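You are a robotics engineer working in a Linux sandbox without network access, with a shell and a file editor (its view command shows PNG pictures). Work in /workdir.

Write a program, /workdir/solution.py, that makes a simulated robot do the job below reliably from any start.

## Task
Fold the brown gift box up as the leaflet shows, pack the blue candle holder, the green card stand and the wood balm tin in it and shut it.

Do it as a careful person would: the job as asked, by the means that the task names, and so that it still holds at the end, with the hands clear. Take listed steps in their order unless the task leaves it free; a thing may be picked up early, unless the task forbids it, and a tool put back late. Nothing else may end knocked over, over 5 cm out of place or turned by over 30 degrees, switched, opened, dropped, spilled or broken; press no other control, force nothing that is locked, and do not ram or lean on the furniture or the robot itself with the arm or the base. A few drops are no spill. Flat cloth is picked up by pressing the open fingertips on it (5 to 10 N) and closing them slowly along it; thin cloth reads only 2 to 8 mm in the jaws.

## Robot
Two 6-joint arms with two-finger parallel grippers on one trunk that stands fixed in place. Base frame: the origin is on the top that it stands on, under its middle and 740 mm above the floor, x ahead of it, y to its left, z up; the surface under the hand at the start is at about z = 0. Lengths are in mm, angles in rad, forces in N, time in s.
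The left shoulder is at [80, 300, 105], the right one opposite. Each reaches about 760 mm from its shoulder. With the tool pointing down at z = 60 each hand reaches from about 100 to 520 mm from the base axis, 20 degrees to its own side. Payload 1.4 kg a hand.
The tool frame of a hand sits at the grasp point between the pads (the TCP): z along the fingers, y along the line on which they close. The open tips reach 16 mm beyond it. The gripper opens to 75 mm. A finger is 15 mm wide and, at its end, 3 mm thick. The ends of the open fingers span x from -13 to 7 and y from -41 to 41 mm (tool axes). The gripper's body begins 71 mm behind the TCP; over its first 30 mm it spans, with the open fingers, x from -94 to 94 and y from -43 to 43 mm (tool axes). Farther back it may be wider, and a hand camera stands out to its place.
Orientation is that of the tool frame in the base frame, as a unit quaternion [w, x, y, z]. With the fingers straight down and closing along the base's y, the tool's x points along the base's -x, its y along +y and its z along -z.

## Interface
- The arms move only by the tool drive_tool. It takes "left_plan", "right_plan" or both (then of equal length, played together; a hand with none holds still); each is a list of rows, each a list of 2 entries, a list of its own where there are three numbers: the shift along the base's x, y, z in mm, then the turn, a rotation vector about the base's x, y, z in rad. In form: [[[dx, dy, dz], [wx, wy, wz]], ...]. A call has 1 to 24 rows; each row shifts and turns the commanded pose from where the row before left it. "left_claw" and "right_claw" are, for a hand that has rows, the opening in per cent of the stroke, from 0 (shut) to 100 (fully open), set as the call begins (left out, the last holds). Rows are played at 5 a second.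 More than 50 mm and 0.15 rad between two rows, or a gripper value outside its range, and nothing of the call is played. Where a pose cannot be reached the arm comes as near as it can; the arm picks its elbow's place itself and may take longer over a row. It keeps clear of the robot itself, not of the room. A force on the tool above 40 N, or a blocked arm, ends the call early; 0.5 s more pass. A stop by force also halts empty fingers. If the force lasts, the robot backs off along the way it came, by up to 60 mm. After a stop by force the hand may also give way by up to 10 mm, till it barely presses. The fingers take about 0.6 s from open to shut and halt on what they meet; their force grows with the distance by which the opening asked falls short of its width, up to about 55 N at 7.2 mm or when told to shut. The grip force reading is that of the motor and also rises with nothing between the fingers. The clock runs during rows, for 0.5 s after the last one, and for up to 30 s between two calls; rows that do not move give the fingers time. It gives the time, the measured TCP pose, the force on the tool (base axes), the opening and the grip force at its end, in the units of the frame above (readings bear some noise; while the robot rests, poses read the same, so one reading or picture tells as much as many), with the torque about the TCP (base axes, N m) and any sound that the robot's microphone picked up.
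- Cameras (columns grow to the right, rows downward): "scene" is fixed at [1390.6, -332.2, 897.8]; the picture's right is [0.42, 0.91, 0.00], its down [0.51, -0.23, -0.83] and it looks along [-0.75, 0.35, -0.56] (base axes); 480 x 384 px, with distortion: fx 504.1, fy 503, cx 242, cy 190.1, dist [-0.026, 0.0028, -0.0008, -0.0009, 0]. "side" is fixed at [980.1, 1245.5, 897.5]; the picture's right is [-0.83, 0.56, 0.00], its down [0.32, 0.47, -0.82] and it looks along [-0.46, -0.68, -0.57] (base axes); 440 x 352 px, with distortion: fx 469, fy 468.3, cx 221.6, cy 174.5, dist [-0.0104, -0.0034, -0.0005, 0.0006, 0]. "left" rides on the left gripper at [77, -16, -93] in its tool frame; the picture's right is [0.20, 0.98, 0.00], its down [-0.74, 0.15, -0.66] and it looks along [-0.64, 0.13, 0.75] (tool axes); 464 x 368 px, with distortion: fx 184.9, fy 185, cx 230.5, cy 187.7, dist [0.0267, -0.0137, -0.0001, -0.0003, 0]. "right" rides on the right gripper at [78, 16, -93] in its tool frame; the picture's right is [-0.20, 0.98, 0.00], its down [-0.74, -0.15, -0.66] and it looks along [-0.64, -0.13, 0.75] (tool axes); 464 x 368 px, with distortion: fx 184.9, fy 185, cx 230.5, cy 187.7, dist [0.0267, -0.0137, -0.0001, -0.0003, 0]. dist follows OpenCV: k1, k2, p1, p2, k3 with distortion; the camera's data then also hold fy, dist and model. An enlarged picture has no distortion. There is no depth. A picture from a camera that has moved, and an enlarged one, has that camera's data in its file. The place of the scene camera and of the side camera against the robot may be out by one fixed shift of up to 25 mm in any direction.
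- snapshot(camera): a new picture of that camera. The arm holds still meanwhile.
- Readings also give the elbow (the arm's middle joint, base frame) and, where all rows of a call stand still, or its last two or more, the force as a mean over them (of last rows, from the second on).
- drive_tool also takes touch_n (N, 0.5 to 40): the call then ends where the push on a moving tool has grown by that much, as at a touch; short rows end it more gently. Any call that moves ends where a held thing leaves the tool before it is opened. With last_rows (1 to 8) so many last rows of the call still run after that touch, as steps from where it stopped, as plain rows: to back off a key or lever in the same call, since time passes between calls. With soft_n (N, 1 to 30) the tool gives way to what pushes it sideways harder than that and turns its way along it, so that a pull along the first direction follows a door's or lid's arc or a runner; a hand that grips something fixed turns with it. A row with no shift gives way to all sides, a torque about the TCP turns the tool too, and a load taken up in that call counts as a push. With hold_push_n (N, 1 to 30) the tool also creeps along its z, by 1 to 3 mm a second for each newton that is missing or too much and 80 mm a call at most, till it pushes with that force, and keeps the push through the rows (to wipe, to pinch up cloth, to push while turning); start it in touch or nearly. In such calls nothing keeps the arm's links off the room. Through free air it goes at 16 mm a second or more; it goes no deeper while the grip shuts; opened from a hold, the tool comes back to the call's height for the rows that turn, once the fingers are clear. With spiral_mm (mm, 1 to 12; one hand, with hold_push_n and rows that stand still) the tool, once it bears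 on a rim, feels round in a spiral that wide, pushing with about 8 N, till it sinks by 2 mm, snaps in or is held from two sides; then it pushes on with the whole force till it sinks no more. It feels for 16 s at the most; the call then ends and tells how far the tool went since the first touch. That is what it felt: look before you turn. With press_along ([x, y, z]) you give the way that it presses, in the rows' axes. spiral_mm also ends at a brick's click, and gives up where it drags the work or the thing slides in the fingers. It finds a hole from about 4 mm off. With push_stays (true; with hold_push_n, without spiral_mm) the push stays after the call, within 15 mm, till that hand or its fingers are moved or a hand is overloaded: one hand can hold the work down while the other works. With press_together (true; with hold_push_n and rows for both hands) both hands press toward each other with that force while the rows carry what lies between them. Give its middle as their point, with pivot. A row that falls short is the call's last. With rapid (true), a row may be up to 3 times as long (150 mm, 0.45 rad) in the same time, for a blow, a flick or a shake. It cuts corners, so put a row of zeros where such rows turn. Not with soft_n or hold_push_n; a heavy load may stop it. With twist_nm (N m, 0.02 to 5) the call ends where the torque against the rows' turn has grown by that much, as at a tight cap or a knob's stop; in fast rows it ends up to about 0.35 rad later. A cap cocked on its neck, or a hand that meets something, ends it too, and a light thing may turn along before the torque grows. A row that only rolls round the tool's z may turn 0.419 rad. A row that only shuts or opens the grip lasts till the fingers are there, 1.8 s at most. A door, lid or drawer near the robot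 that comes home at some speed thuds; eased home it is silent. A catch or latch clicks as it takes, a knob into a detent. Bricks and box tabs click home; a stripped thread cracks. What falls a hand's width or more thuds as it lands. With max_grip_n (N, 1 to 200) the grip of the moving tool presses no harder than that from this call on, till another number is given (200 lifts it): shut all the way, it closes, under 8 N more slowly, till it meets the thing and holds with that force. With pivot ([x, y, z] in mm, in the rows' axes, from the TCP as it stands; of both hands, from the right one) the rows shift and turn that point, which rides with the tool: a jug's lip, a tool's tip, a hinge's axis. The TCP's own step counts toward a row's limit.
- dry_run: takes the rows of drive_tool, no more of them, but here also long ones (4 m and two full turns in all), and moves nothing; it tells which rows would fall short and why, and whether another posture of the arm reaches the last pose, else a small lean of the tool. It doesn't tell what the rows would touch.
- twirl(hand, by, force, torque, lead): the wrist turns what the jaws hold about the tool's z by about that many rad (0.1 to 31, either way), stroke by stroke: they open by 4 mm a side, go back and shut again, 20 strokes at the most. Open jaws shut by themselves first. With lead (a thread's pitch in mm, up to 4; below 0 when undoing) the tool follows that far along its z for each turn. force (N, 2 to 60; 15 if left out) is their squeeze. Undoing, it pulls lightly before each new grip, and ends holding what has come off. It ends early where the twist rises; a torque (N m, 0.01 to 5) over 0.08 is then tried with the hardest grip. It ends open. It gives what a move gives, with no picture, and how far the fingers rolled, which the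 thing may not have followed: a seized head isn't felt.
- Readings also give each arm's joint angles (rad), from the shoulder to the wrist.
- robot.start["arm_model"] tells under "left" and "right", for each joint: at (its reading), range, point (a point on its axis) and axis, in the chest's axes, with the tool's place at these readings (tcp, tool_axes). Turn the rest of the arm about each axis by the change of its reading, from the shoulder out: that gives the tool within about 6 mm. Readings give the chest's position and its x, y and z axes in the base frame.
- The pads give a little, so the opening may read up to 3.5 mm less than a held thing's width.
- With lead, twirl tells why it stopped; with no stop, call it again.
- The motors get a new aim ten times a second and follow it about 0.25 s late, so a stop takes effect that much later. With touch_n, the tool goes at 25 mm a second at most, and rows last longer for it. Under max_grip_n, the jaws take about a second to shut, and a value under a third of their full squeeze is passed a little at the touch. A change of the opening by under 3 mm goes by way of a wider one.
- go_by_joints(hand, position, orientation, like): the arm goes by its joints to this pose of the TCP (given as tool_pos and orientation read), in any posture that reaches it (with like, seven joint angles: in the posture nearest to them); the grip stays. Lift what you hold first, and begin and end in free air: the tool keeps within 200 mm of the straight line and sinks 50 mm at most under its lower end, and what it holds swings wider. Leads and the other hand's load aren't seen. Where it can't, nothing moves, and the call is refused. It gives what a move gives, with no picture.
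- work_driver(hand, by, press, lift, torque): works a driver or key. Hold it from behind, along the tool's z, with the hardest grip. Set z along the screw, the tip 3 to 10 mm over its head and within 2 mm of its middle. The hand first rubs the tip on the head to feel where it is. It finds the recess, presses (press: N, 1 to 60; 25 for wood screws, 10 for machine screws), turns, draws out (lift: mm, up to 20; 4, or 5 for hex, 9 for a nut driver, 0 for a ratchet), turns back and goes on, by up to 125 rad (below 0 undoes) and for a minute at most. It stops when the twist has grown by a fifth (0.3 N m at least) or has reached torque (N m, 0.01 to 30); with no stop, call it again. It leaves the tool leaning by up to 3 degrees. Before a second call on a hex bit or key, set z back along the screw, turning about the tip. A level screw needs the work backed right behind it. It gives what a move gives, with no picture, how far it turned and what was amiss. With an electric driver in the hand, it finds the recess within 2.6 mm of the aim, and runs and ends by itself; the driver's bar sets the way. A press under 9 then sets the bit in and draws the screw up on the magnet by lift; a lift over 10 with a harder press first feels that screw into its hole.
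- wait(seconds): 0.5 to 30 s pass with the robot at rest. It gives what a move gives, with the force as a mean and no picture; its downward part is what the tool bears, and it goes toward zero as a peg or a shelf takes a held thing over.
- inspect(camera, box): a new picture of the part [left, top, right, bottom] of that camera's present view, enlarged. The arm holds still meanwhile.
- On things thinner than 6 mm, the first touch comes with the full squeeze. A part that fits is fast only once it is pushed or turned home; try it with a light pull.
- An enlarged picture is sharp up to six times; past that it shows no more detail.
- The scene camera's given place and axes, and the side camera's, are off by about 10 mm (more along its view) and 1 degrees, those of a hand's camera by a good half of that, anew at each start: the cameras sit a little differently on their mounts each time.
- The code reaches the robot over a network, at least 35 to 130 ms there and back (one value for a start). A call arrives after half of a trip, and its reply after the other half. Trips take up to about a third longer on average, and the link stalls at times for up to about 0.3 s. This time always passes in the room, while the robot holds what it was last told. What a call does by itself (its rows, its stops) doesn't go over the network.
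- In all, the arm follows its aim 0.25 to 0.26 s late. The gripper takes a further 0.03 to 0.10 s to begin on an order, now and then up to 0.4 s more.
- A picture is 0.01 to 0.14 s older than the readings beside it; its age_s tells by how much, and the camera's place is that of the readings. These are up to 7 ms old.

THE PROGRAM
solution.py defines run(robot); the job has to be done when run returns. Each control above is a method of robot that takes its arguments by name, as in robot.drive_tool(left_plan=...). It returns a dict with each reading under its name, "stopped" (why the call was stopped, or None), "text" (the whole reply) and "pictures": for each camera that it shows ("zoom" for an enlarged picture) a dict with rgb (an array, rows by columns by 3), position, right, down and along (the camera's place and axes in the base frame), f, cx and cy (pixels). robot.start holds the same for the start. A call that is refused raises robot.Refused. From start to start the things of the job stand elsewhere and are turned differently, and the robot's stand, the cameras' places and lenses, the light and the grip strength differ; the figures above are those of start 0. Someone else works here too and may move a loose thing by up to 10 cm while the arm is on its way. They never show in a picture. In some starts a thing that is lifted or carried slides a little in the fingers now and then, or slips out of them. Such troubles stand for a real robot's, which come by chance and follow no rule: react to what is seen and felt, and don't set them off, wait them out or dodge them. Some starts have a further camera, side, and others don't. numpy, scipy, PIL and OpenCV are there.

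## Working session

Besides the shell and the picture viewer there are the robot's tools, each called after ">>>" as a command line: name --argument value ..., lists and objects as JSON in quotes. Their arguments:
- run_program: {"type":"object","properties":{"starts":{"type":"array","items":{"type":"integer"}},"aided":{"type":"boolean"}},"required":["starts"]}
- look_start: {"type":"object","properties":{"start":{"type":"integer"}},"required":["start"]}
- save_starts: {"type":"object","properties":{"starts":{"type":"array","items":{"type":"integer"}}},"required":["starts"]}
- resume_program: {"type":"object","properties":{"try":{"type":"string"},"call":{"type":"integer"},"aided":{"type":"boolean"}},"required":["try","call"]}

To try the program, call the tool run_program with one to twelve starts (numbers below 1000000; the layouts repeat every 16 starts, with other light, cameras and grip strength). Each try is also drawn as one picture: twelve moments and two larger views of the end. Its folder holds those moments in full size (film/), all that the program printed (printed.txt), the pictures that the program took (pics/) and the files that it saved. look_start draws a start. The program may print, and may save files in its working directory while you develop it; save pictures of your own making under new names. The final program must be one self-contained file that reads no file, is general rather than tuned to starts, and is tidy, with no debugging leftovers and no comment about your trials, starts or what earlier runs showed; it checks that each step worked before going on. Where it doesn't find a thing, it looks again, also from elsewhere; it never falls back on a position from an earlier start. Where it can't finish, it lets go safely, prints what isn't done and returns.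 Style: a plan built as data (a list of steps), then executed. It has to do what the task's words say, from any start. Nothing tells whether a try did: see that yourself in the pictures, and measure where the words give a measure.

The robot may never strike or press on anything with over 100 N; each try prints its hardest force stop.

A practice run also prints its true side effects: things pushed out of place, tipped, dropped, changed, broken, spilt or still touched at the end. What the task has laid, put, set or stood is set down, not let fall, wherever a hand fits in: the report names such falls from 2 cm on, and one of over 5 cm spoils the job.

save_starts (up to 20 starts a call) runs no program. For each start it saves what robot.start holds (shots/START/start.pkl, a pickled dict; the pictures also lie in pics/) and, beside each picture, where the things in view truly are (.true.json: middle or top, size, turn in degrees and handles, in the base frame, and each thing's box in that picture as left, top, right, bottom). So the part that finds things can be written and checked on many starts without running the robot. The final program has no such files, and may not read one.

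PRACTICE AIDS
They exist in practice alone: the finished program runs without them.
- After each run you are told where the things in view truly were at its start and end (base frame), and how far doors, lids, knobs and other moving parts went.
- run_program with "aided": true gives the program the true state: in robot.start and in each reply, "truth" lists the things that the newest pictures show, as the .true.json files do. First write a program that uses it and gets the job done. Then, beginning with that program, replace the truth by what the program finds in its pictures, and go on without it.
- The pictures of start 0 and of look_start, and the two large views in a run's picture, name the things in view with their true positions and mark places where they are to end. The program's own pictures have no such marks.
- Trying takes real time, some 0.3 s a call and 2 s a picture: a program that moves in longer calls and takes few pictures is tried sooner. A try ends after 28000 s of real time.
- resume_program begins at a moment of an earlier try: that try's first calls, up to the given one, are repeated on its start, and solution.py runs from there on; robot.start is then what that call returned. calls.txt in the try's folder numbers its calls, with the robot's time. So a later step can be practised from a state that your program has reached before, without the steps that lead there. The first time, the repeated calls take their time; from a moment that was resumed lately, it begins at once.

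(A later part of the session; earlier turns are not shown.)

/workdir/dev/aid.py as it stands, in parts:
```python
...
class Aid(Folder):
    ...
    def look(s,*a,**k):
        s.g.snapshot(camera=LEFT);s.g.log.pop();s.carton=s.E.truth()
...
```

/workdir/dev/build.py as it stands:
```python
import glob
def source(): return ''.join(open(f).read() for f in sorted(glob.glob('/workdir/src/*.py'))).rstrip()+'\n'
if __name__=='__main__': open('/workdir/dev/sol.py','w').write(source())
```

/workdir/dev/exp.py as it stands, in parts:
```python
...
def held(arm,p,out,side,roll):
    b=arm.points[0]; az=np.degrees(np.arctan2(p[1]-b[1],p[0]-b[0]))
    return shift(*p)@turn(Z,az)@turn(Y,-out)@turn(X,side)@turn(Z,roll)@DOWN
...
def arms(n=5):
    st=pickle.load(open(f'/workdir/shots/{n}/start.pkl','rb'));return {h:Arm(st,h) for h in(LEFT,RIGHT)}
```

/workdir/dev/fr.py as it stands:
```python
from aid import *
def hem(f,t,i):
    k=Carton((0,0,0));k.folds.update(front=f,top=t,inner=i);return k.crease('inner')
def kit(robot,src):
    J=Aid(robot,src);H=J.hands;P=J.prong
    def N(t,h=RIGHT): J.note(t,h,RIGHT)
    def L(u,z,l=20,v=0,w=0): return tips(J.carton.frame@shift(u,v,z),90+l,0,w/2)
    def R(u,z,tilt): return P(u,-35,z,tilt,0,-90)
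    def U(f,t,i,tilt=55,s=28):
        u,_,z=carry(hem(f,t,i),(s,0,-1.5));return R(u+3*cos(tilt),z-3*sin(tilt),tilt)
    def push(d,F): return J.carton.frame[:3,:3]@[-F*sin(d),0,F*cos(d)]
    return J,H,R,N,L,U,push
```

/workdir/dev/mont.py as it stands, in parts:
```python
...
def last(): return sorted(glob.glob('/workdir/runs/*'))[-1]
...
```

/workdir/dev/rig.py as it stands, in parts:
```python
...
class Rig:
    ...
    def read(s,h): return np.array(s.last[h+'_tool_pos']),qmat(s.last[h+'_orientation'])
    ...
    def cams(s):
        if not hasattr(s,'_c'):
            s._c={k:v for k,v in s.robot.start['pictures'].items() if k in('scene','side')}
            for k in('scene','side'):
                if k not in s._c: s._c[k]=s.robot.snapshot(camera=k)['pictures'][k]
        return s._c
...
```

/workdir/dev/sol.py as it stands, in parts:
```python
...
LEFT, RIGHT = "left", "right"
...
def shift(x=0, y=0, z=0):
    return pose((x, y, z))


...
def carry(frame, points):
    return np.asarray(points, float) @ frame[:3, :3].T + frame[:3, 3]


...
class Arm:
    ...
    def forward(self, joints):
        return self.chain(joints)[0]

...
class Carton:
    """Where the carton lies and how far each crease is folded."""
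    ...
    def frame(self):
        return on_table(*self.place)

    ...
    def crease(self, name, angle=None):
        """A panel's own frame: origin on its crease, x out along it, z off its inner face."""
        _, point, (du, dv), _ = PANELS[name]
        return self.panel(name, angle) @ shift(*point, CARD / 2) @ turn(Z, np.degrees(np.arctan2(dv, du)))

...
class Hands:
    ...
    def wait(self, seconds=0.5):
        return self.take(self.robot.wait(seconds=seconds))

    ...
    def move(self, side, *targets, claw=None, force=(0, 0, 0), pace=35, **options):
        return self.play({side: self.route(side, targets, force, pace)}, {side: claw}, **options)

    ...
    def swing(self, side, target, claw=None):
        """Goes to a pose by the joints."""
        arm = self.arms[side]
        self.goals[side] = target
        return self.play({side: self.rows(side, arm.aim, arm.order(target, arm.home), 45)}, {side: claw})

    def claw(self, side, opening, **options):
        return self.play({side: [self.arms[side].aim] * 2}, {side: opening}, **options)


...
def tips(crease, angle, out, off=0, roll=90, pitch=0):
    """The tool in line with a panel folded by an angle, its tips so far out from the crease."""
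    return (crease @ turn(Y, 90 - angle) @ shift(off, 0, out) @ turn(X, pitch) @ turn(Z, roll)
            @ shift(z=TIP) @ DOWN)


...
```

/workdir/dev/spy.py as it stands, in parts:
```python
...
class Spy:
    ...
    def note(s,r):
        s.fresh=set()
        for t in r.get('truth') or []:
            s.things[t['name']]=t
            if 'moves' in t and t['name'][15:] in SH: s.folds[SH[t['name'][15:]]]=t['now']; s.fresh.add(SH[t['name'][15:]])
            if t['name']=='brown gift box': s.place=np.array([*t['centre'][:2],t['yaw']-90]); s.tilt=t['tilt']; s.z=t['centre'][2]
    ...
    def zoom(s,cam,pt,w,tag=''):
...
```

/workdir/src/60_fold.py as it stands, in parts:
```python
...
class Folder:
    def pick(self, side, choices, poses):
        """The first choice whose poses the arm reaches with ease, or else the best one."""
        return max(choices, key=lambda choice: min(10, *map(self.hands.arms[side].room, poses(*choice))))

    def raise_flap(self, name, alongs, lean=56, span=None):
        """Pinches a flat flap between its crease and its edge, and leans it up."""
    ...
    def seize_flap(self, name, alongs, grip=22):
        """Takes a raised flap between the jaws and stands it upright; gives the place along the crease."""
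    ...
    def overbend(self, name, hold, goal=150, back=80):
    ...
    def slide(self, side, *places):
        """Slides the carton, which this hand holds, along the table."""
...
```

View /workdir/pics/m0.png

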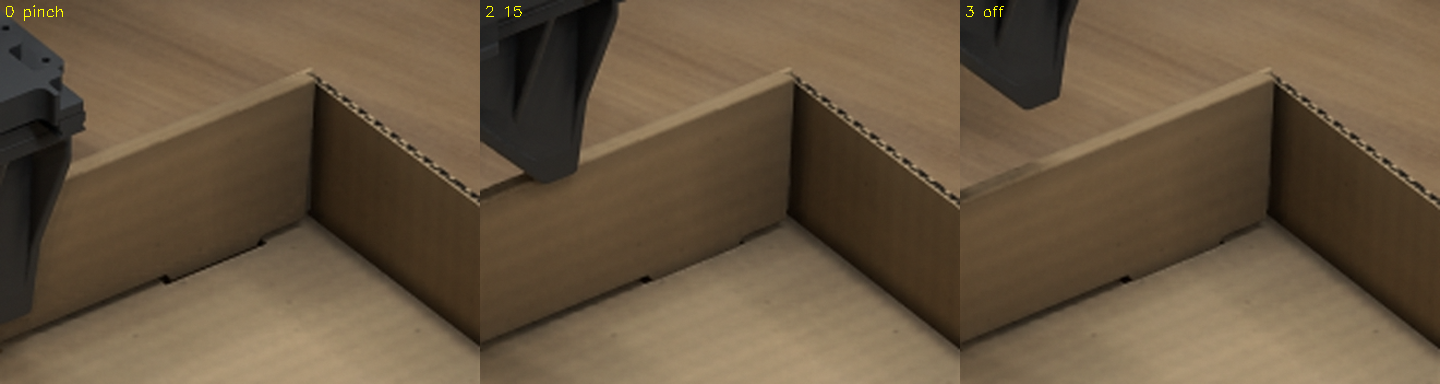

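```bash
cd /workdir; cat > solution.py <<'E'
import sys; sys.path.insert(0,'/workdir/dev')
from fr import *
@guarded
def run(robot):
    J,H,R,N0,L,U,push=kit(robot,'046_start5')
    def N(t,h=LEFT): J.g.tag=t;J.zoom((75,-50,20),110,('side',));N0(t,h);J.g.log.pop()
    def T(): J.g.p([l for l in J.g.last['text'].split('\n') if not l.startswith(('left','right','chest','t:'))])
    def close(t):
        P=lambda z:tips(J.carton.frame@shift(50,0,z),90+15,0,0,180)
        H.swing(LEFT,P(70),claw=0);H.move(LEFT,P(12));J.g.cams.pop(LEFT,0);J.g.zoom(LEFT,carry(J.carton.frame,(73,-35,4)),62,t);H.move(LEFT,P(70))
    N('a');J.g.log.pop();close('first')
    H.swing(LEFT,L(66,66,0,35,24),claw=24);H.move(LEFT,L(66,10,0,35,24),pace=15)
    H.claw(LEFT,0);H.wait();H.claw(LEFT,0,max_grip_n=8);H.wait(1);N('light')
    H.move(RIGHT,R(100,80,45),R(75,60,45));H.move(RIGHT,R(75,51,45),force=(0,0,-25),pace=4);T();N('25',RIGHT)
    H.claw(LEFT,24,max_grip_n=200);T();N('open');H.move(RIGHT,R(75,65,45),R(170,130,45));H.move(LEFT,L(66,66,0,35,24));N('off');close('second')
E
```

```text
(no output)
```

>>> resume_program --try "046_start5" --call 286 --aided true

```text
start 5: the program ran to its end; ended at 330 s after 36 calls; force stops 1, the hardest at 41 N; side effects: none; picture: runs/049_start5/film.png
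truly, at the start (base frame, mm): brown gift box middle [338.0, 247.0, 2.0], turned 113.0 degrees; blue candle holder middle [324.0, -17.0, 14.0], turned 84.0 degrees; brown gift box inside top [336.0, 246.0, 3.0], turned 113.0 degrees; green card stand middle [409.0, -26.0, 14.0], turned 84.0 degrees; wood balm tin middle [494.0, -34.0, 14.0], turned 84.0 degrees; folded green t-shirt middle [455.0, -245.0, 31.0], turned 91.0 degrees; brown gift box front wall middle [436.0, 288.0, 2.0], turned to -0.0 degrees (shut 90.0, open 0.0); folded green t-shirt middle [445.0, -249.0, 10.0], turned 89.0 degrees; brown gift box wall top middle [462.0, 299.0, 2.0], turned to -0.0 degrees (shut 90.0, open 0.0); brown gift box inner wall middle [487.0, 309.0, 2.0], turned to 0.0 degrees (shut 90.0, open 0.0); brown gift box right front ear middle [394.0, 391.0, 2.0], turned to -0.0 degrees (shut 90.0, open 0.0); brown gift box right side middle [295.0, 349.0, 2.0], turned to 0.0 degrees (shut 90.0, open 0.0); brown gift box left front ear middle [480.0, 186.0, 2.0], turned to -0.0 degrees (shut 90.0, open 0.0); brown gift box left side middle [381.0, 144.0, 2.0], turned to 0.0 degrees (shut 90.0, open 0.0); blue t-shirt middle [208.0, -283.0, 31.0], its own corners (two of the hem, then the upper outer ends) [[285.0, -276.0, 1.0], [213.0, -286.0, 1.0], [157.0, -182.0, 1.0], [262.0, -358.0, 1.0]], the middle of its top edge [123.0, -259.0, 5.0], 20% lying open; brown gift box back wall middle [240.0, 205.0, 2.0], turned to -0.0 degrees (shut 90.0, open 0.0)
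truly, at the end (base frame, mm): brown gift box middle [382.0, 346.0, 2.0], turned -20.0 degrees; blue candle holder middle [324.0, -17.0, 14.0], turned 84.0 degrees; brown gift box inside top [382.0, 348.0, 3.0], turned -20.0 degrees; green card stand middle [409.0, -26.0, 14.0], turned 84.0 degrees; wood balm tin middle [494.0, -34.0, 14.0], turned 84.0 degrees; brown gift box wall top middle [355.0, 272.0, 52.0], turned to 74.4 degrees (shut 90.0, open 0.0); brown gift box inner wall middle [357.0, 276.0, 28.0], turned to 104.5 degrees (shut 90.0, open 0.0); brown gift box front wall middle [354.0, 269.0, 26.0], turned to 89.7 degrees (shut 90.0, open 0.0); brown gift box left side middle [300.0, 375.0, 26.0], turned to 88.5 degrees (shut 90.0, open 0.0); brown gift box right side middle [464.0, 317.0, 26.0], turned to 88.5 degrees (shut 90.0, open 0.0); brown gift box left back ear middle [353.0, 452.0, 27.0], turned to 64.2 degrees (shut 90.0, open 0.0); brown gift box right back ear middle [471.0, 410.0, 27.0], turned to 62.7 degrees (shut 90.0, open 0.0); brown gift box back wall middle [418.0, 446.0, 2.0], turned to -0.1 degrees (shut 90.0, open 0.0); grey order tray middle [409.0, -26.0, 6.0], turned 84.0 degrees; brown gift box lid middle [452.0, 541.0, 2.0], turned to 0.0 degrees (shut 90.0, open 0.0); brown gift box left lid wing middle [358.0, 578.0, 2.0], turned to 0.2 degrees (shut 90.0, open 0.0)
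truly, parts that move: brown gift box front wall turns from 90 (shut) to 0 (open) degrees: -0 at the start, -0 to 90.5 on the way, 89.7 at the end; brown gift box wall top turns from 90 (shut) to 0 (open) degrees: -0 at the start, -0 to 74.4 on the way, 74.4 at the end; brown gift box inner wall turns from 90 (shut) to 0 (open) degrees: 0 at the start, 0 to 110.5 on the way, 104.5 at the end; brown gift box right front ear turns from 90 (shut) to 0 (open) degrees: -0 at the start, -0 to -0 on the way, -0 at the end; brown gift box right side turns from 90 (shut) to 0 (open) degrees: 0 at the start, 0 to 88.5 on the way, 88.5 at the end; brown gift box left front ear turns from 90 (shut) to 0 (open) degrees: -0 at the start, -0 to 90 on the way, 89.6 at the end; brown gift box left side turns from 90 (shut) to 0 (open) degrees: 0 at the start, 0 to 89.7 on the way, 88.5 at the end; brown gift box back wall turns from 90 (shut) to 0 (open) degrees: -0 at the start, -0.5 to -0 on the way, -0.1 at the end
```

```bash
cd /workdir; ./o : 3 1
```

```text
== runs/049_start5
a t295 l lag -1 3 2 F 1 -0 -1 o30 | 373 339 -106 t0 be+=63 be-=64 front=90 fe+=90 fe-=90 inner=106 side+=88 side-=90 top=70
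light t310 l lag 1 1 2 F 0 -1 0 o9 | 375 340 -107 t0 inner=110
  !! 320.6 ['stopped in row 14 (right hand): the force on the tool passed its limit at 41 N  m']
['stops so far: 1, the hardest at 41 N', 'stopped in row 14 (right hand): the force on the tool passed its limit at 41 N (the readings are from after the stop); the commanded pose is now the measured one']
25 t321 r lag 0 0 0 F 4 0 4 o0 | 383 348 -110 t0 inner=107 top=73
['stops so far: 1, the hardest at 41 N']
open t322 l lag -1 -0 -1 F -0 2 -1 o24 | 383 348 -110 t0 inner=105
off t325 l lag 3 -1 -3 F 0 0 -1 o24 | 382 346 -110 t0 top=74
real 89
```

View /workdir/pics/m0.png

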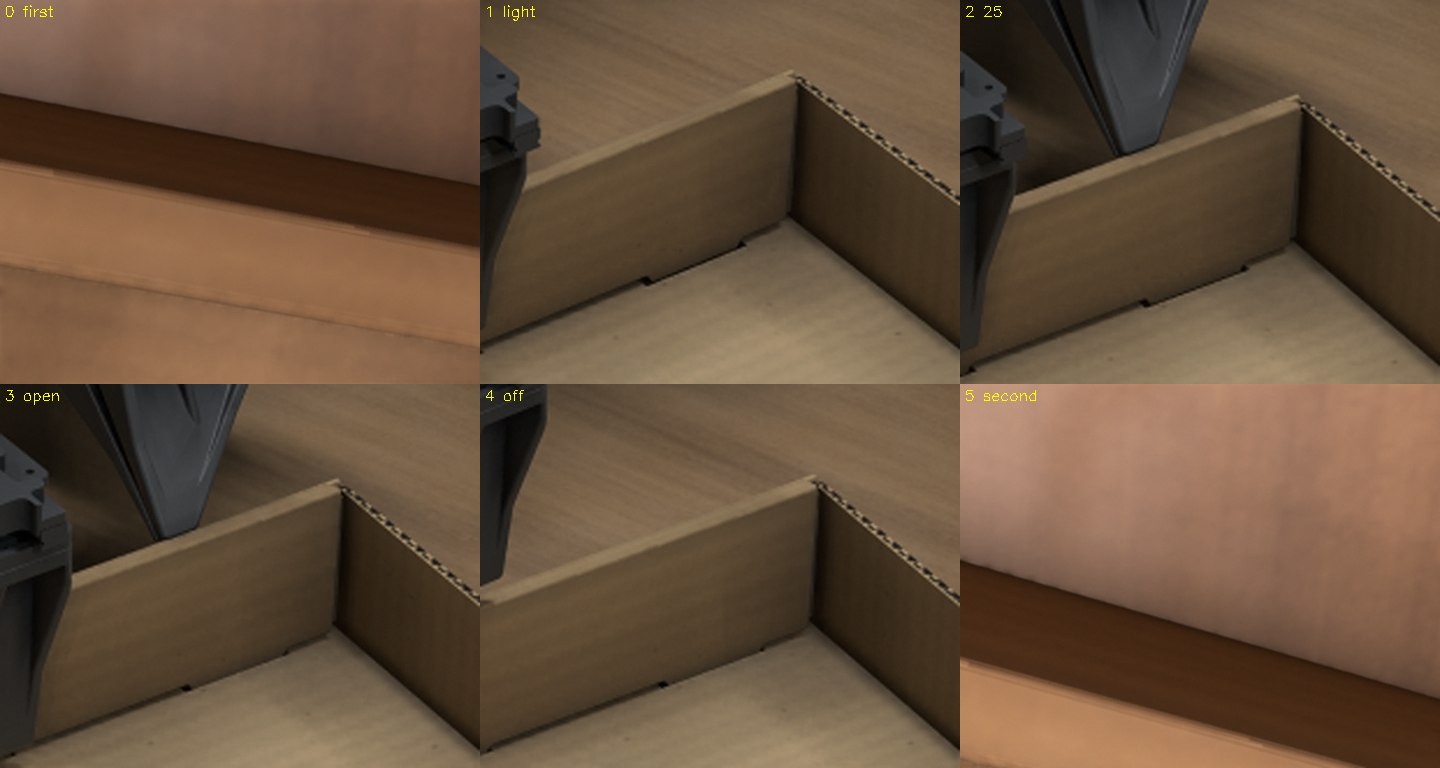

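```bash
cd /workdir; tail -1 runs/048_start5/calls.txt; cat > solution.py <<'E'
import sys; sys.path.insert(0,'/workdir/dev')
from fr import *
@guarded
def run(robot):
    J,H,R,N0,L,U,push=kit(robot,'046_start5')
    def N(t,h=LEFT): J.g.tag=t;J.zoom((75,-50,20),110,('side',));N0(t,h);J.g.log.pop()
    def T(): J.g.p([l for l in J.g.last['text'].split('\n') if not l.startswith(('left','right','chest','t:'))])
    def close(t):
        P=lambda z:tips(J.carton.frame@shift(50,0,z),90+15,0,0,0)
        H.swing(LEFT,P(70),claw=0);H.move(LEFT,P(12));J.g.cams.pop(LEFT,0);J.g.zoom(LEFT,carry(J.carton.frame,(73,-35,4)),62,t);H.move(LEFT,P(70))
    H.move(LEFT,L(66,66,0,25,24),claw=24);H.move(LEFT,L(66,10,0,25,24),pace=15)
    H.claw(LEFT,0);H.wait();N('pinch');J.g.log.pop()
    H.move(LEFT,L(66,10,0,25,24),force=(0,0,-20),pace=3);N('down');J.g.log.pop()
    H.move(LEFT,L(66,10,0,25,24))
    H.claw(LEFT,24);T();N('open');H.move(LEFT,L(66,66,0,25,24));J.look()
    H.move(LEFT,L(73,66,0,0),claw=0);H.move(LEFT,L(73,56,0,0))
    for F in (15,22,30):
        H.move(LEFT,L(73,53,0,0),force=(0,0,-F),pace=3);T();N(f'{F}')
    H.move(LEFT,L(73,75,0,0));H.wait(2);N('off');close('end')
E
```

```text
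309 309.9 s snapshot
```

>>> resume_program --try "046_start5" --call 286 --aided true

```text
start 5: the program ran to its end; ended at 321 s after 39 calls; force stops 0; side effects: none; picture: runs/050_start5/film.png
truly, at the start (base frame, mm): brown gift box middle [338.0, 247.0, 2.0], turned 113.0 degrees; blue candle holder middle [324.0, -17.0, 14.0], turned 84.0 degrees; brown gift box inside top [336.0, 246.0, 3.0], turned 113.0 degrees; green card stand middle [409.0, -26.0, 14.0], turned 84.0 degrees; wood balm tin middle [494.0, -34.0, 14.0], turned 84.0 degrees; folded green t-shirt middle [455.0, -245.0, 31.0], turned 91.0 degrees; brown gift box front wall middle [436.0, 288.0, 2.0], turned to -0.0 degrees (shut 90.0, open 0.0); folded green t-shirt middle [445.0, -249.0, 10.0], turned 89.0 degrees; brown gift box wall top middle [462.0, 299.0, 2.0], turned to -0.0 degrees (shut 90.0, open 0.0); brown gift box inner wall middle [487.0, 309.0, 2.0], turned to 0.0 degrees (shut 90.0, open 0.0); brown gift box right front ear middle [394.0, 391.0, 2.0], turned to -0.0 degrees (shut 90.0, open 0.0); brown gift box right side middle [295.0, 349.0, 2.0], turned to 0.0 degrees (shut 90.0, open 0.0); brown gift box left front ear middle [480.0, 186.0, 2.0], turned to -0.0 degrees (shut 90.0, open 0.0); brown gift box left side middle [381.0, 144.0, 2.0], turned to 0.0 degrees (shut 90.0, open 0.0); blue t-shirt middle [208.0, -283.0, 31.0], its own corners (two of the hem, then the upper outer ends) [[285.0, -276.0, 1.0], [213.0, -286.0, 1.0], [157.0, -182.0, 1.0], [262.0, -358.0, 1.0]], the middle of its top edge [123.0, -259.0, 5.0], 20% lying open; brown gift box back wall middle [240.0, 205.0, 2.0], turned to -0.0 degrees (shut 90.0, open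 0.0)
truly, at the end (base frame, mm): brown gift box middle [374.0, 339.0, 2.0], turned -17.0 degrees; blue candle holder middle [324.0, -17.0, 14.0], turned 84.0 degrees; brown gift box inside top [374.0, 340.0, 3.0], turned -17.0 degrees; green card stand middle [409.0, -26.0, 14.0], turned 84.0 degrees; wood balm tin middle [494.0, -34.0, 14.0], turned 84.0 degrees; brown gift box wall top middle [351.0, 263.0, 50.0], turned to 93.5 degrees (shut 90.0, open 0.0); brown gift box inner wall middle [352.0, 267.0, 26.0], turned to 85.6 degrees (shut 90.0, open 0.0); brown gift box front wall middle [350.0, 260.0, 26.0], turned to 89.4 degrees (shut 90.0, open 0.0); brown gift box left front ear middle [296.0, 280.0, 26.0], turned to 89.6 degrees (shut 90.0, open 0.0); brown gift box right side middle [457.0, 313.0, 26.0], turned to 89.7 degrees (shut 90.0, open 0.0); brown gift box left side middle [291.0, 364.0, 26.0], turned to 89.7 degrees (shut 90.0, open 0.0); brown gift box right back ear middle [460.0, 407.0, 26.0], turned to 62.7 degrees (shut 90.0, open 0.0); brown gift box left back ear middle [341.0, 443.0, 26.0], turned to 64.2 degrees (shut 90.0, open 0.0); brown gift box back wall middle [405.0, 440.0, 2.0], turned to -0.1 degrees (shut 90.0, open 0.0); brown gift box lid middle [435.0, 537.0, 2.0], turned to 0.1 degrees (shut 90.0, open 0.0); grey order tray middle [409.0, -26.0, 6.0], turned 84.0 degrees
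truly, parts that move: brown gift box front wall turns from 90 (shut) to 0 (open) degrees: -0 at the start, -0 to 90.1 on the way, 89.4 at the end; brown gift box wall top turns from 90 (shut) to 0 (open) degrees: -0 at the start, -0 to 94.3 on the way, 93.5 at the end; brown gift box inner wall turns from 90 (shut) to 0 (open) degrees: 0 at the start, 0 to 108.9 on the way, 85.6 at the end; brown gift box right front ear turns from 90 (shut) to 0 (open) degrees: -0 at the start, -0 to -0 on the way, -0 at the end; brown gift box right side turns from 90 (shut) to 0 (open) degrees: 0 at the start, 0 to 89.7 on the way, 89.7 at the end; brown gift box left front ear turns from 90 (shut) to 0 (open) degrees: -0 at the start, -0 to 89.8 on the way, 89.6 at the end; brown gift box left side turns from 90 (shut) to 0 (open) degrees: 0 at the start, 0 to 89.7 on the way, 89.7 at the end; brown gift box back wall turns from 90 (shut) to 0 (open) degrees: -0 at the start, -0.8 to -0 on the way, -0.1 at the end
```

```bash
cd /workdir; ./o : 3 .8
```

```text
== runs/050_start5
pinch t300 l lag 2 0 2 F -0 1 3 o9 | 374 339 -107 t1 be+=63 be-=64 front=90 fe+=90 fe-=90 inner=109 side+=88 side-=90 top=71
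down t302 l lag 1 -1 -1 F 1 -1 26 o9 | 374 339 -107 t0 
[]
open t304 l lag 1 0 2 F 0 -2 1 o24 | 374 339 -107 t0 inner=103 top=76
  !! 309.3 ['heard: click, click']
['heard: click, click']
15 t309 l lag 1 4 -4 F 0 3 14 o0 | 374 339 -107 t0 inner=96 top=83
[]
22 t310 l lag 1 4 -6 F 0 0 20 o0 | 374 339 -107 t0 inner=87 top=94
[]
30 t312 l lag 1 2 -8 F -0 2 26 o0 | 374 339 -107 t0 
off t315 l lag 1 2 -1 F 1 1 -2 o0 | 374 339 -107 t0 
real 55
```

View /workdir/pics/m0.png

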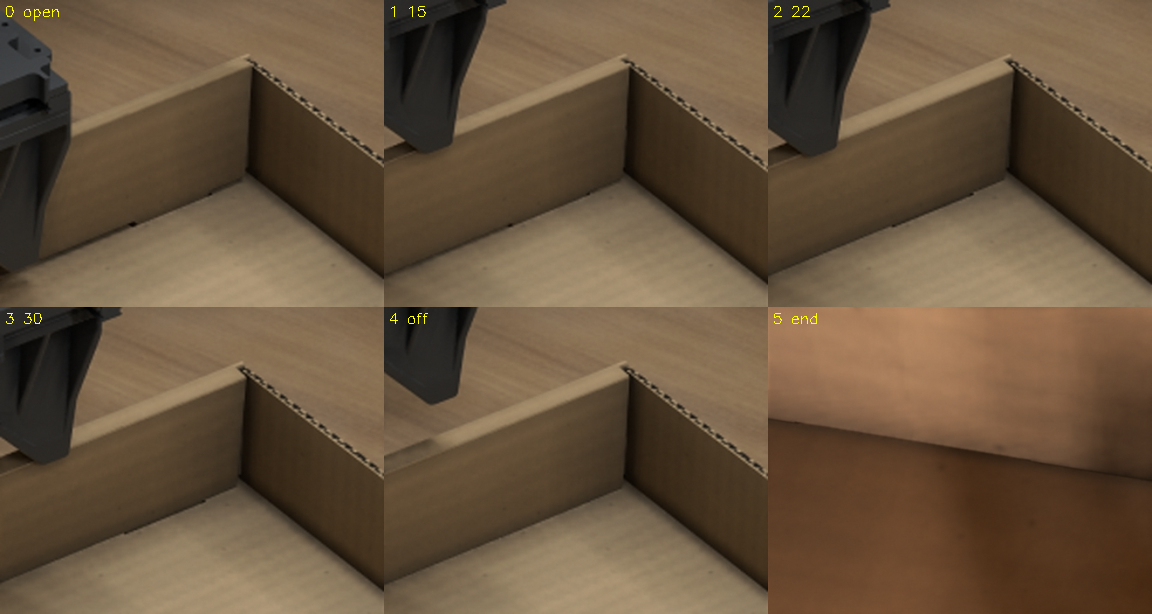

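```bash
cd /workdir
tail -1 runs/050_start5/calls.txt
cat >> src/60_fold.py <<'E'
    def move_carton(self, *places):
        """Takes the carton by a wall and slides it along the table."""
        hands = self.hands
        hands.swing(LEFT, self.wall_grip(places, 66), claw=34)
        grip = hands.goals[LEFT] @ shift(z=42)
        hands.move(LEFT, grip, pace=15)
        hands.claw(LEFT, 0, max_grip_n=200)
        hands.wait()
        self.slide(LEFT, *places)
        hands.claw(LEFT, 30)
        hands.move(LEFT, hands.goals[LEFT] @ shift(z=-45))

    def wall_grip(self, places, out):
        def at(name, along, roll, place=self.carton.place):
            return tips(Carton(place).crease(name) @ shift(y=along), 90, out, -3.3 * (name == "front"), roll)

        choices = [(n, a, r) for n in ("side+", "front", "side-") for a in (0, 35, -35) for r in (90, -90)]
        return at(*self.pick(LEFT, choices, lambda *c: [at(*c, place) for place in (self.carton.place, *places)]))


E
python3 - <<'E'
s=open('/workdir/src/60_fold.py').read().replace("\n\n\n    def move_carton","\n\n    def move_carton");open('/workdir/src/60_fold.py','w').write(s)
E
python3 dev/build.py
cat > solution.py <<'E'
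import sys; sys.path.insert(0,'/workdir/dev')
from fr import *
@guarded
def run(robot):
    J,H,R,N0,L,U,push=kit(robot,'050_start5')
    def N(t,h=LEFT): J.g.tag=t;J.zoom((-130,0,20),480,('scene',));J.note(t);J.look()
    J.move_carton((370,195,-100));H.move(LEFT,shift(z=30)@H.goals[LEFT]);N('C')
    J.g.p(J.raise_flap('flap',(0,25,-25)));N('raised')
    hold=J.seize_flap('flap',(0,25,-25));J.overbend('flap',hold,155,90);N('flap')
    J.move_carton((330,225,-125),(270,230,-150),(215,225,-165));N('D')
    for w,al in(('wing+',(15,25,5)),('wing-',(-15,-25,-5))):
        J.g.p(J.raise_flap(w,al));N('raised')
E
```

```text
325 320.7 s drive_tool
```

>>> resume_program --try "050_start5" --call 325 --aided true

```text
start 5: the program ran to its end; ended at 387 s after 57 calls; force stops 0; side effects: none; picture: runs/051_start5/film.png
truly, at the start (base frame, mm): brown gift box middle [338.0, 247.0, 2.0], turned 113.0 degrees; blue candle holder middle [324.0, -17.0, 14.0], turned 84.0 degrees; brown gift box inside top [336.0, 246.0, 3.0], turned 113.0 degrees; green card stand middle [409.0, -26.0, 14.0], turned 84.0 degrees; wood balm tin middle [494.0, -34.0, 14.0], turned 84.0 degrees; folded green t-shirt middle [455.0, -245.0, 31.0], turned 91.0 degrees; brown gift box front wall middle [436.0, 288.0, 2.0], turned to -0.0 degrees (shut 90.0, open 0.0); folded green t-shirt middle [445.0, -249.0, 10.0], turned 89.0 degrees; brown gift box wall top middle [462.0, 299.0, 2.0], turned to -0.0 degrees (shut 90.0, open 0.0); brown gift box inner wall middle [487.0, 309.0, 2.0], turned to 0.0 degrees (shut 90.0, open 0.0); brown gift box right front ear middle [394.0, 391.0, 2.0], turned to -0.0 degrees (shut 90.0, open 0.0); brown gift box right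 side middle [295.0, 349.0, 2.0], turned to 0.0 degrees (shut 90.0, open 0.0); brown gift box left front ear middle [480.0, 186.0, 2.0], turned to -0.0 degrees (shut 90.0, open 0.0); brown gift box left side middle [381.0, 144.0, 2.0], turned to 0.0 degrees (shut 90.0, open 0.0); blue t-shirt middle [208.0, -283.0, 31.0], its own corners (two of the hem, then the upper outer ends) [[285.0, -276.0, 1.0], [213.0, -286.0, 1.0], [157.0, -182.0, 1.0], [262.0, -358.0, 1.0]], the middle of its top edge [123.0, -259.0, 5.0], 20% lying open; brown gift box back wall middle [240.0, 205.0, 2.0], turned to -0.0 degrees (shut 90.0, open 0.0)
truly, at the end (base frame, mm): brown gift box middle [291.0, 217.0, 2.0], turned -58.0 degrees; blue candle holder middle [324.0, -17.0, 14.0], turned 84.0 degrees; brown gift box inside top [293.0, 218.0, 3.0], turned -58.0 degrees; green card stand middle [409.0, -26.0, 14.0], turned 84.0 degrees; wood balm tin middle [494.0, -34.0, 14.0], turned 84.0 degrees; brown gift box right lid wing middle [523.0, 243.0, 2.0], turned to 0.3 degrees (shut 90.0, open 0.0); brown gift box right back ear middle [401.0, 213.0, 25.0], turned to 62.7 degrees (shut 90.0, open 0.0); brown gift box lid middle [467.0, 327.0, 2.0], turned to 0.0 degrees (shut 90.0, open 0.0); brown gift box wall top middle [225.0, 176.0, 50.0], turned to 93.5 degrees (shut 90.0, open 0.0); brown gift box back wall middle [382.0, 273.0, 2.0], turned to -0.0 degrees (shut 90.0, open 0.0); brown gift box inner wall middle [228.0, 178.0, 26.0], turned to 85.7 degrees (shut 90.0, open 0.0); brown gift box right side middle [337.0, 144.0, 26.0], turned to 91.6 degrees (shut 90.0, open 0.0); brown gift box front wall middle [222.0, 174.0, 26.0], turned to 89.4 degrees (shut 90.0, open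 0.0); brown gift box lid flap middle [535.0, 369.0, 21.0], turned to 79.9 degrees (shut 90.0, open 0.0); brown gift box left back ear middle [335.0, 317.0, 26.0], turned to 64.2 degrees (shut 90.0, open 0.0); brown gift box left side middle [246.0, 291.0, 26.0], turned to 89.7 degrees (shut 90.0, open 0.0)
truly, parts that move: brown gift box front wall turns from 90 (shut) to 0 (open) degrees: -0 at the start, -0 to 90.1 on the way, 89.4 at the end; brown gift box wall top turns from 90 (shut) to 0 (open) degrees: -0 at the start, -0 to 94.3 on the way, 93.5 at the end; brown gift box inner wall turns from 90 (shut) to 0 (open) degrees: 0 at the start, 0 to 108.9 on the way, 85.7 at the end; brown gift box right front ear turns from 90 (shut) to 0 (open) degrees: -0 at the start, -0 to 89.6 on the way, 89.6 at the end; brown gift box right side turns from 90 (shut) to 0 (open) degrees: 0 at the start, 0 to 91.6 on the way, 91.6 at the end; brown gift box left front ear turns from 90 (shut) to 0 (open) degrees: -0 at the start, -0 to 89.6 on the way, 89.6 at the end; brown gift box left side turns from 90 (shut) to 0 (open) degrees: 0 at the start, 0 to 89.7 on the way, 89.7 at the end; brown gift box back wall turns from 90 (shut) to 0 (open) degrees: -0 at the start, -1.2 to -0 on the way, -0 at the end
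```

```bash
cd /workdir; ./o : 6 .65
```

```text
== runs/051_start5
C t337 l lag 4 2 1 F -0 -3 -2 o30 | 375 201 -101 t0 be+=63 be-=64 front=89 fe+=90 fe-=90 inner=86 side+=90 side-=90 top=94
grip t345 l lag 2 2 -5 F -4 1 24 o44 | 375 201 -101 t0 
lean t348 l lag 0 2 -5 F -1 2 20 o37 | 375 201 -101 t0 flap=61
True
raised t352 l lag 2 2 1 F 3 -4 -2 o54 | 374 199 -101 t0 flap=26
in t356 l lag 1 1 -0 F -4 2 0 o46 | 374 199 -101 t0 
seized 60.0 p-20 a25 r-90 moved -16 out 29 t359 l lag 9 3 9 F -2 0 9 o2 | 370 181 -102 t0 flap=56
over t364 l lag 3 4 -1 F 2 -1 7 o2 | 371 181 -102 t0 flap=155
flap t370 l lag 2 2 -1 F 1 -0 -2 o26 | 372 183 -102 t0 flap=80
  !! 382.2 ['left hand : row 4 (row 4: the arm would meet the other arm; short by 14.0 mm and 0.052 rad)']
D t384 l lag -30 -2 -8 F -31 -4 -17 o30 | 291 217 -148 t0 side+=92
hands.move(LEFT, at(-2.5, span + 10, 4), pace=20)
    ~~~~~~~~~~^^^^^^^^^^^^^^^^^^^^^^^^^^^^^^^^^^^^^^^
  File "/workdir/dev/sol.py", line 568, in move
    return self.play({side: self.route(side, targets, force, pace)}, {side: claw}, **options)
                            ~~~~~~~~~~^^^^^^^^^^^^^^^^^^^^^^^^^^^^
  File "/workdir/dev/sol.py", line 562, in route
    joints = arm.order(advance(self.goals[side], step * i / count), path[-1], push) + strain
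             ~~~~~~~~~^^^^^^^^^^^^^^^^^^^^^^^^^^^^^^^^^^^^^^^^^^^^^^^^^^^^^^^^^^^^^
  File "/workdir/dev/sol.py", line 200, in order
    raise Trouble(f"the {self.side} hand does not reach there")
sol.Trouble: the left hand does not reach there

real 172
```

View /workdir/pics/m0.png

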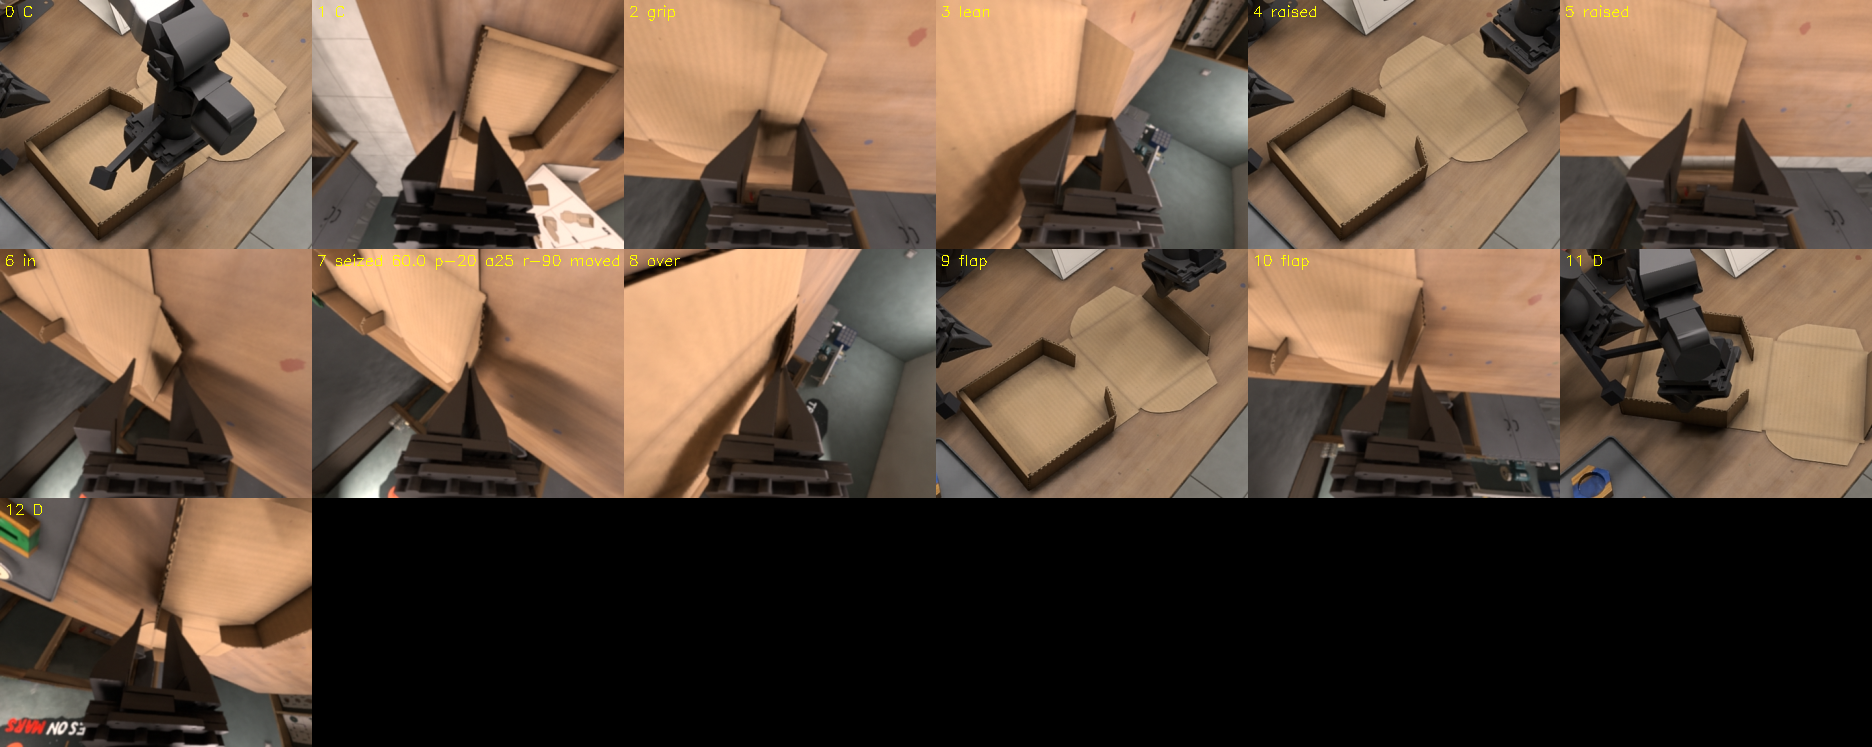

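```bash
cd /workdir
grep -n " 37[0-1]\.\| 369\." runs/051_start5/calls.txt
cat > solution.py <<'E'
import sys; sys.path.insert(0,'/workdir/dev')
from fr import *
@guarded
def run(robot):
    J,H,R,N0,L,U,push=kit(robot,'051_start5')
    def N(t,h=LEFT): J.g.tag=t;J.zoom((-130,0,20),480,('scene',));J.note(t);J.g.log.pop();J.look()
    H.swing(RIGHT,held(H.arms[RIGHT],(330,-120,170),25,0,0))
    J.move_carton((330,225,-125),(270,230,-150),(215,225,-165));N('D')
    for w,al in(('wing+',(15,25,5)),('wing-',(-15,-25,-5))):
        J.g.p(J.raise_flap(w,al));N('raised')
        hold=J.seize_flap(w,al);J.overbend(w,hold,110,58);N(w)
E
```

```text
366:366 369.9 s drive_tool
367:367 369.9 s inspect
368:368 370.0 s snapshot
369:369 370.2 s snapshot
```

>>> resume_program --try "051_start5" --call 369 --aided true

```text
start 5: the program ran to its end; ended at 449 s after 75 calls; force stops 0; side effects: none; picture: runs/052_start5/film.png
truly, at the start (base frame, mm): brown gift box middle [338.0, 247.0, 2.0], turned 113.0 degrees; blue candle holder middle [324.0, -17.0, 14.0], turned 84.0 degrees; brown gift box inside top [336.0, 246.0, 3.0], turned 113.0 degrees; green card stand middle [409.0, -26.0, 14.0], turned 84.0 degrees; wood balm tin middle [494.0, -34.0, 14.0], turned 84.0 degrees; folded green t-shirt middle [455.0, -245.0, 31.0], turned 91.0 degrees; brown gift box front wall middle [436.0, 288.0, 2.0], turned to -0.0 degrees (shut 90.0, open 0.0); folded green t-shirt middle [445.0, -249.0, 10.0], turned 89.0 degrees; brown gift box wall top middle [462.0, 299.0, 2.0], turned to -0.0 degrees (shut 90.0, open 0.0); brown gift box inner wall middle [487.0, 309.0, 2.0], turned to 0.0 degrees (shut 90.0, open 0.0); brown gift box right front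 ear middle [394.0, 391.0, 2.0], turned to -0.0 degrees (shut 90.0, open 0.0); brown gift box right side middle [295.0, 349.0, 2.0], turned to 0.0 degrees (shut 90.0, open 0.0); brown gift box left front ear middle [480.0, 186.0, 2.0], turned to -0.0 degrees (shut 90.0, open 0.0); brown gift box left side middle [381.0, 144.0, 2.0], turned to 0.0 degrees (shut 90.0, open 0.0); blue t-shirt middle [208.0, -283.0, 31.0], its own corners (two of the hem, then the upper outer ends) [[285.0, -276.0, 1.0], [213.0, -286.0, 1.0], [157.0, -182.0, 1.0], [262.0, -358.0, 1.0]], the middle of its top edge [123.0, -259.0, 5.0], 20% lying open; brown gift box back wall middle [240.0, 205.0, 2.0], turned to -0.0 degrees (shut 90.0, open 0.0)
truly, at the end (base frame, mm): brown gift box middle [218.0, 205.0, 2.0], turned -80.0 degrees; blue candle holder middle [324.0, -17.0, 14.0], turned 84.0 degrees; brown gift box inside top [219.0, 205.0, 3.0], turned -80.0 degrees; green card stand middle [409.0, -26.0, 14.0], turned 84.0 degrees; wood balm tin middle [494.0, -34.0, 14.0], turned 84.0 degrees; brown gift box left lid wing middle [409.0, 338.0, 8.0], turned to 19.7 degrees (shut 90.0, open 0.0); brown gift box left back ear middle [296.0, 281.0, 26.0], turned to 64.3 degrees (shut 90.0, open 0.0); brown gift box lid middle [422.0, 239.0, 2.0], turned to 0.0 degrees (shut 90.0, open 0.0); brown gift box lid flap middle [507.0, 253.0, 19.0], turned to 61.7 degrees (shut 90.0, open 0.0); brown gift box back wall middle [322.0, 222.0, 2.0], turned to -0.0 degrees (shut 90.0, open 0.0); grey order tray middle [409.0, -26.0, 6.0], turned 84.0 degrees; brown gift box left side middle [203.0, 290.0, 26.0], turned to 89.7 degrees (shut 90.0, open 0.0); folded green t-shirt middle [455.0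, -245.0, 31.0], turned 91.0 degrees; folded green t-shirt middle [445.0, -249.0, 10.0], turned 89.0 degrees; brown gift box right back ear middle [317.0, 159.0, 26.0], turned to 62.8 degrees (shut 90.0, open 0.0); blue t-shirt middle [208.0, -283.0, 31.0], its own corners (two of the hem, then the upper outer ends) [[285.0, -276.0, 1.0], [213.0, -286.0, 1.0], [157.0, -182.0, 1.0], [262.0, -358.0, 1.0]], the middle of its top edge [123.0, -259.0, 5.0], 20% lying open
truly, parts that move: brown gift box front wall turns from 90 (shut) to 0 (open) degrees: -0 at the start, -0 to 89.4 on the way, 89.4 at the end; brown gift box wall top turns from 90 (shut) to 0 (open) degrees: -0 at the start, -0 to 93.5 on the way, 93.4 at the end; brown gift box inner wall turns from 90 (shut) to 0 (open) degrees: 0 at the start, 0 to 85.8 on the way, 85.8 at the end; brown gift box right front ear turns from 90 (shut) to 0 (open) degrees: -0 at the start, -0 to 89.6 on the way, 89.6 at the end; brown gift box right side turns from 90 (shut) to 0 (open) degrees: 0 at the start, 0 to 90.8 on the way, 90.8 at the end; brown gift box left front ear turns from 90 (shut) to 0 (open) degrees: -0 at the start, -0 to 89.6 on the way, 89.6 at the end; brown gift box left side turns from 90 (shut) to 0 (open) degrees: 0 at the start, 0 to 89.7 on the way, 89.7 at the end; brown gift box back wall turns from 90 (shut) to 0 (open) degrees: -0 at the start, -0.1 to -0 on the way, -0 at the end
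```

```bash
cd /workdir; ./o 0,7,14 3 1
```

```text
== runs/052_start5
D t390 l lag 1 2 -0 F 1 -0 -1 o30 | 224 223 -165 t0 be+=63 be-=64 flap=80 front=89 fe+=90 fe-=90 inner=86 side+=91 side-=90 top=93
grip t397 l lag -0 1 -4 F -1 3 24 o39 | 224 222 -165 t0 
lean t400 l lag -5 -4 -19 F -4 -0 13 o0 | 224 216 -164 t0 flap=36 wing+=12
False
raised t404 l lag 0 2 3 F 4 -2 -2 o55 | 223 217 -164 t0 flap=62
in t409 l lag 0 3 -1 F -2 2 0 o55 | 223 217 -164 t0 
seized 60.0 p20 a15 r90 moved 3 out 18 t411 l lag -2 3 -1 F 0 1 -0 o0 | 221 219 -162 t0 
over t415 l lag 5 -6 -8 F -3 1 0 o0 | 221 219 -162 t0 
wing+ t420 l lag 1 1 -2 F -3 3 1 o26 | 223 218 -164 t0 
grip t426 l lag -1 1 -4 F -3 -2 23 o43 | 223 218 -164 t0 
lean t430 l lag -1 1 -4 F -3 0 17 o36 | 223 218 -164 t0 flap=49 wing-=58
True
raised t434 l lag -2 3 0 F 1 -0 -2 o55 | 221 216 -164 t0 flap=62 wing-=22
in t438 l lag -1 2 1 F -1 -2 0 o40 | 221 216 -164 t0 
seized 45.0 p-20 a-15 r-90 moved -4 out 21 t440 l lag -1 3 2 F -2 -2 2 o0 | 219 207 -169 t0 wing-=19
over t444 l lag 3 6 -5 F 3 -2 -1 o0 | 218 205 -170 t0 
wing- t449 l lag -0 2 -0 F -1 -1 -2 o26 | 218 205 -170 t0 
real 194
```

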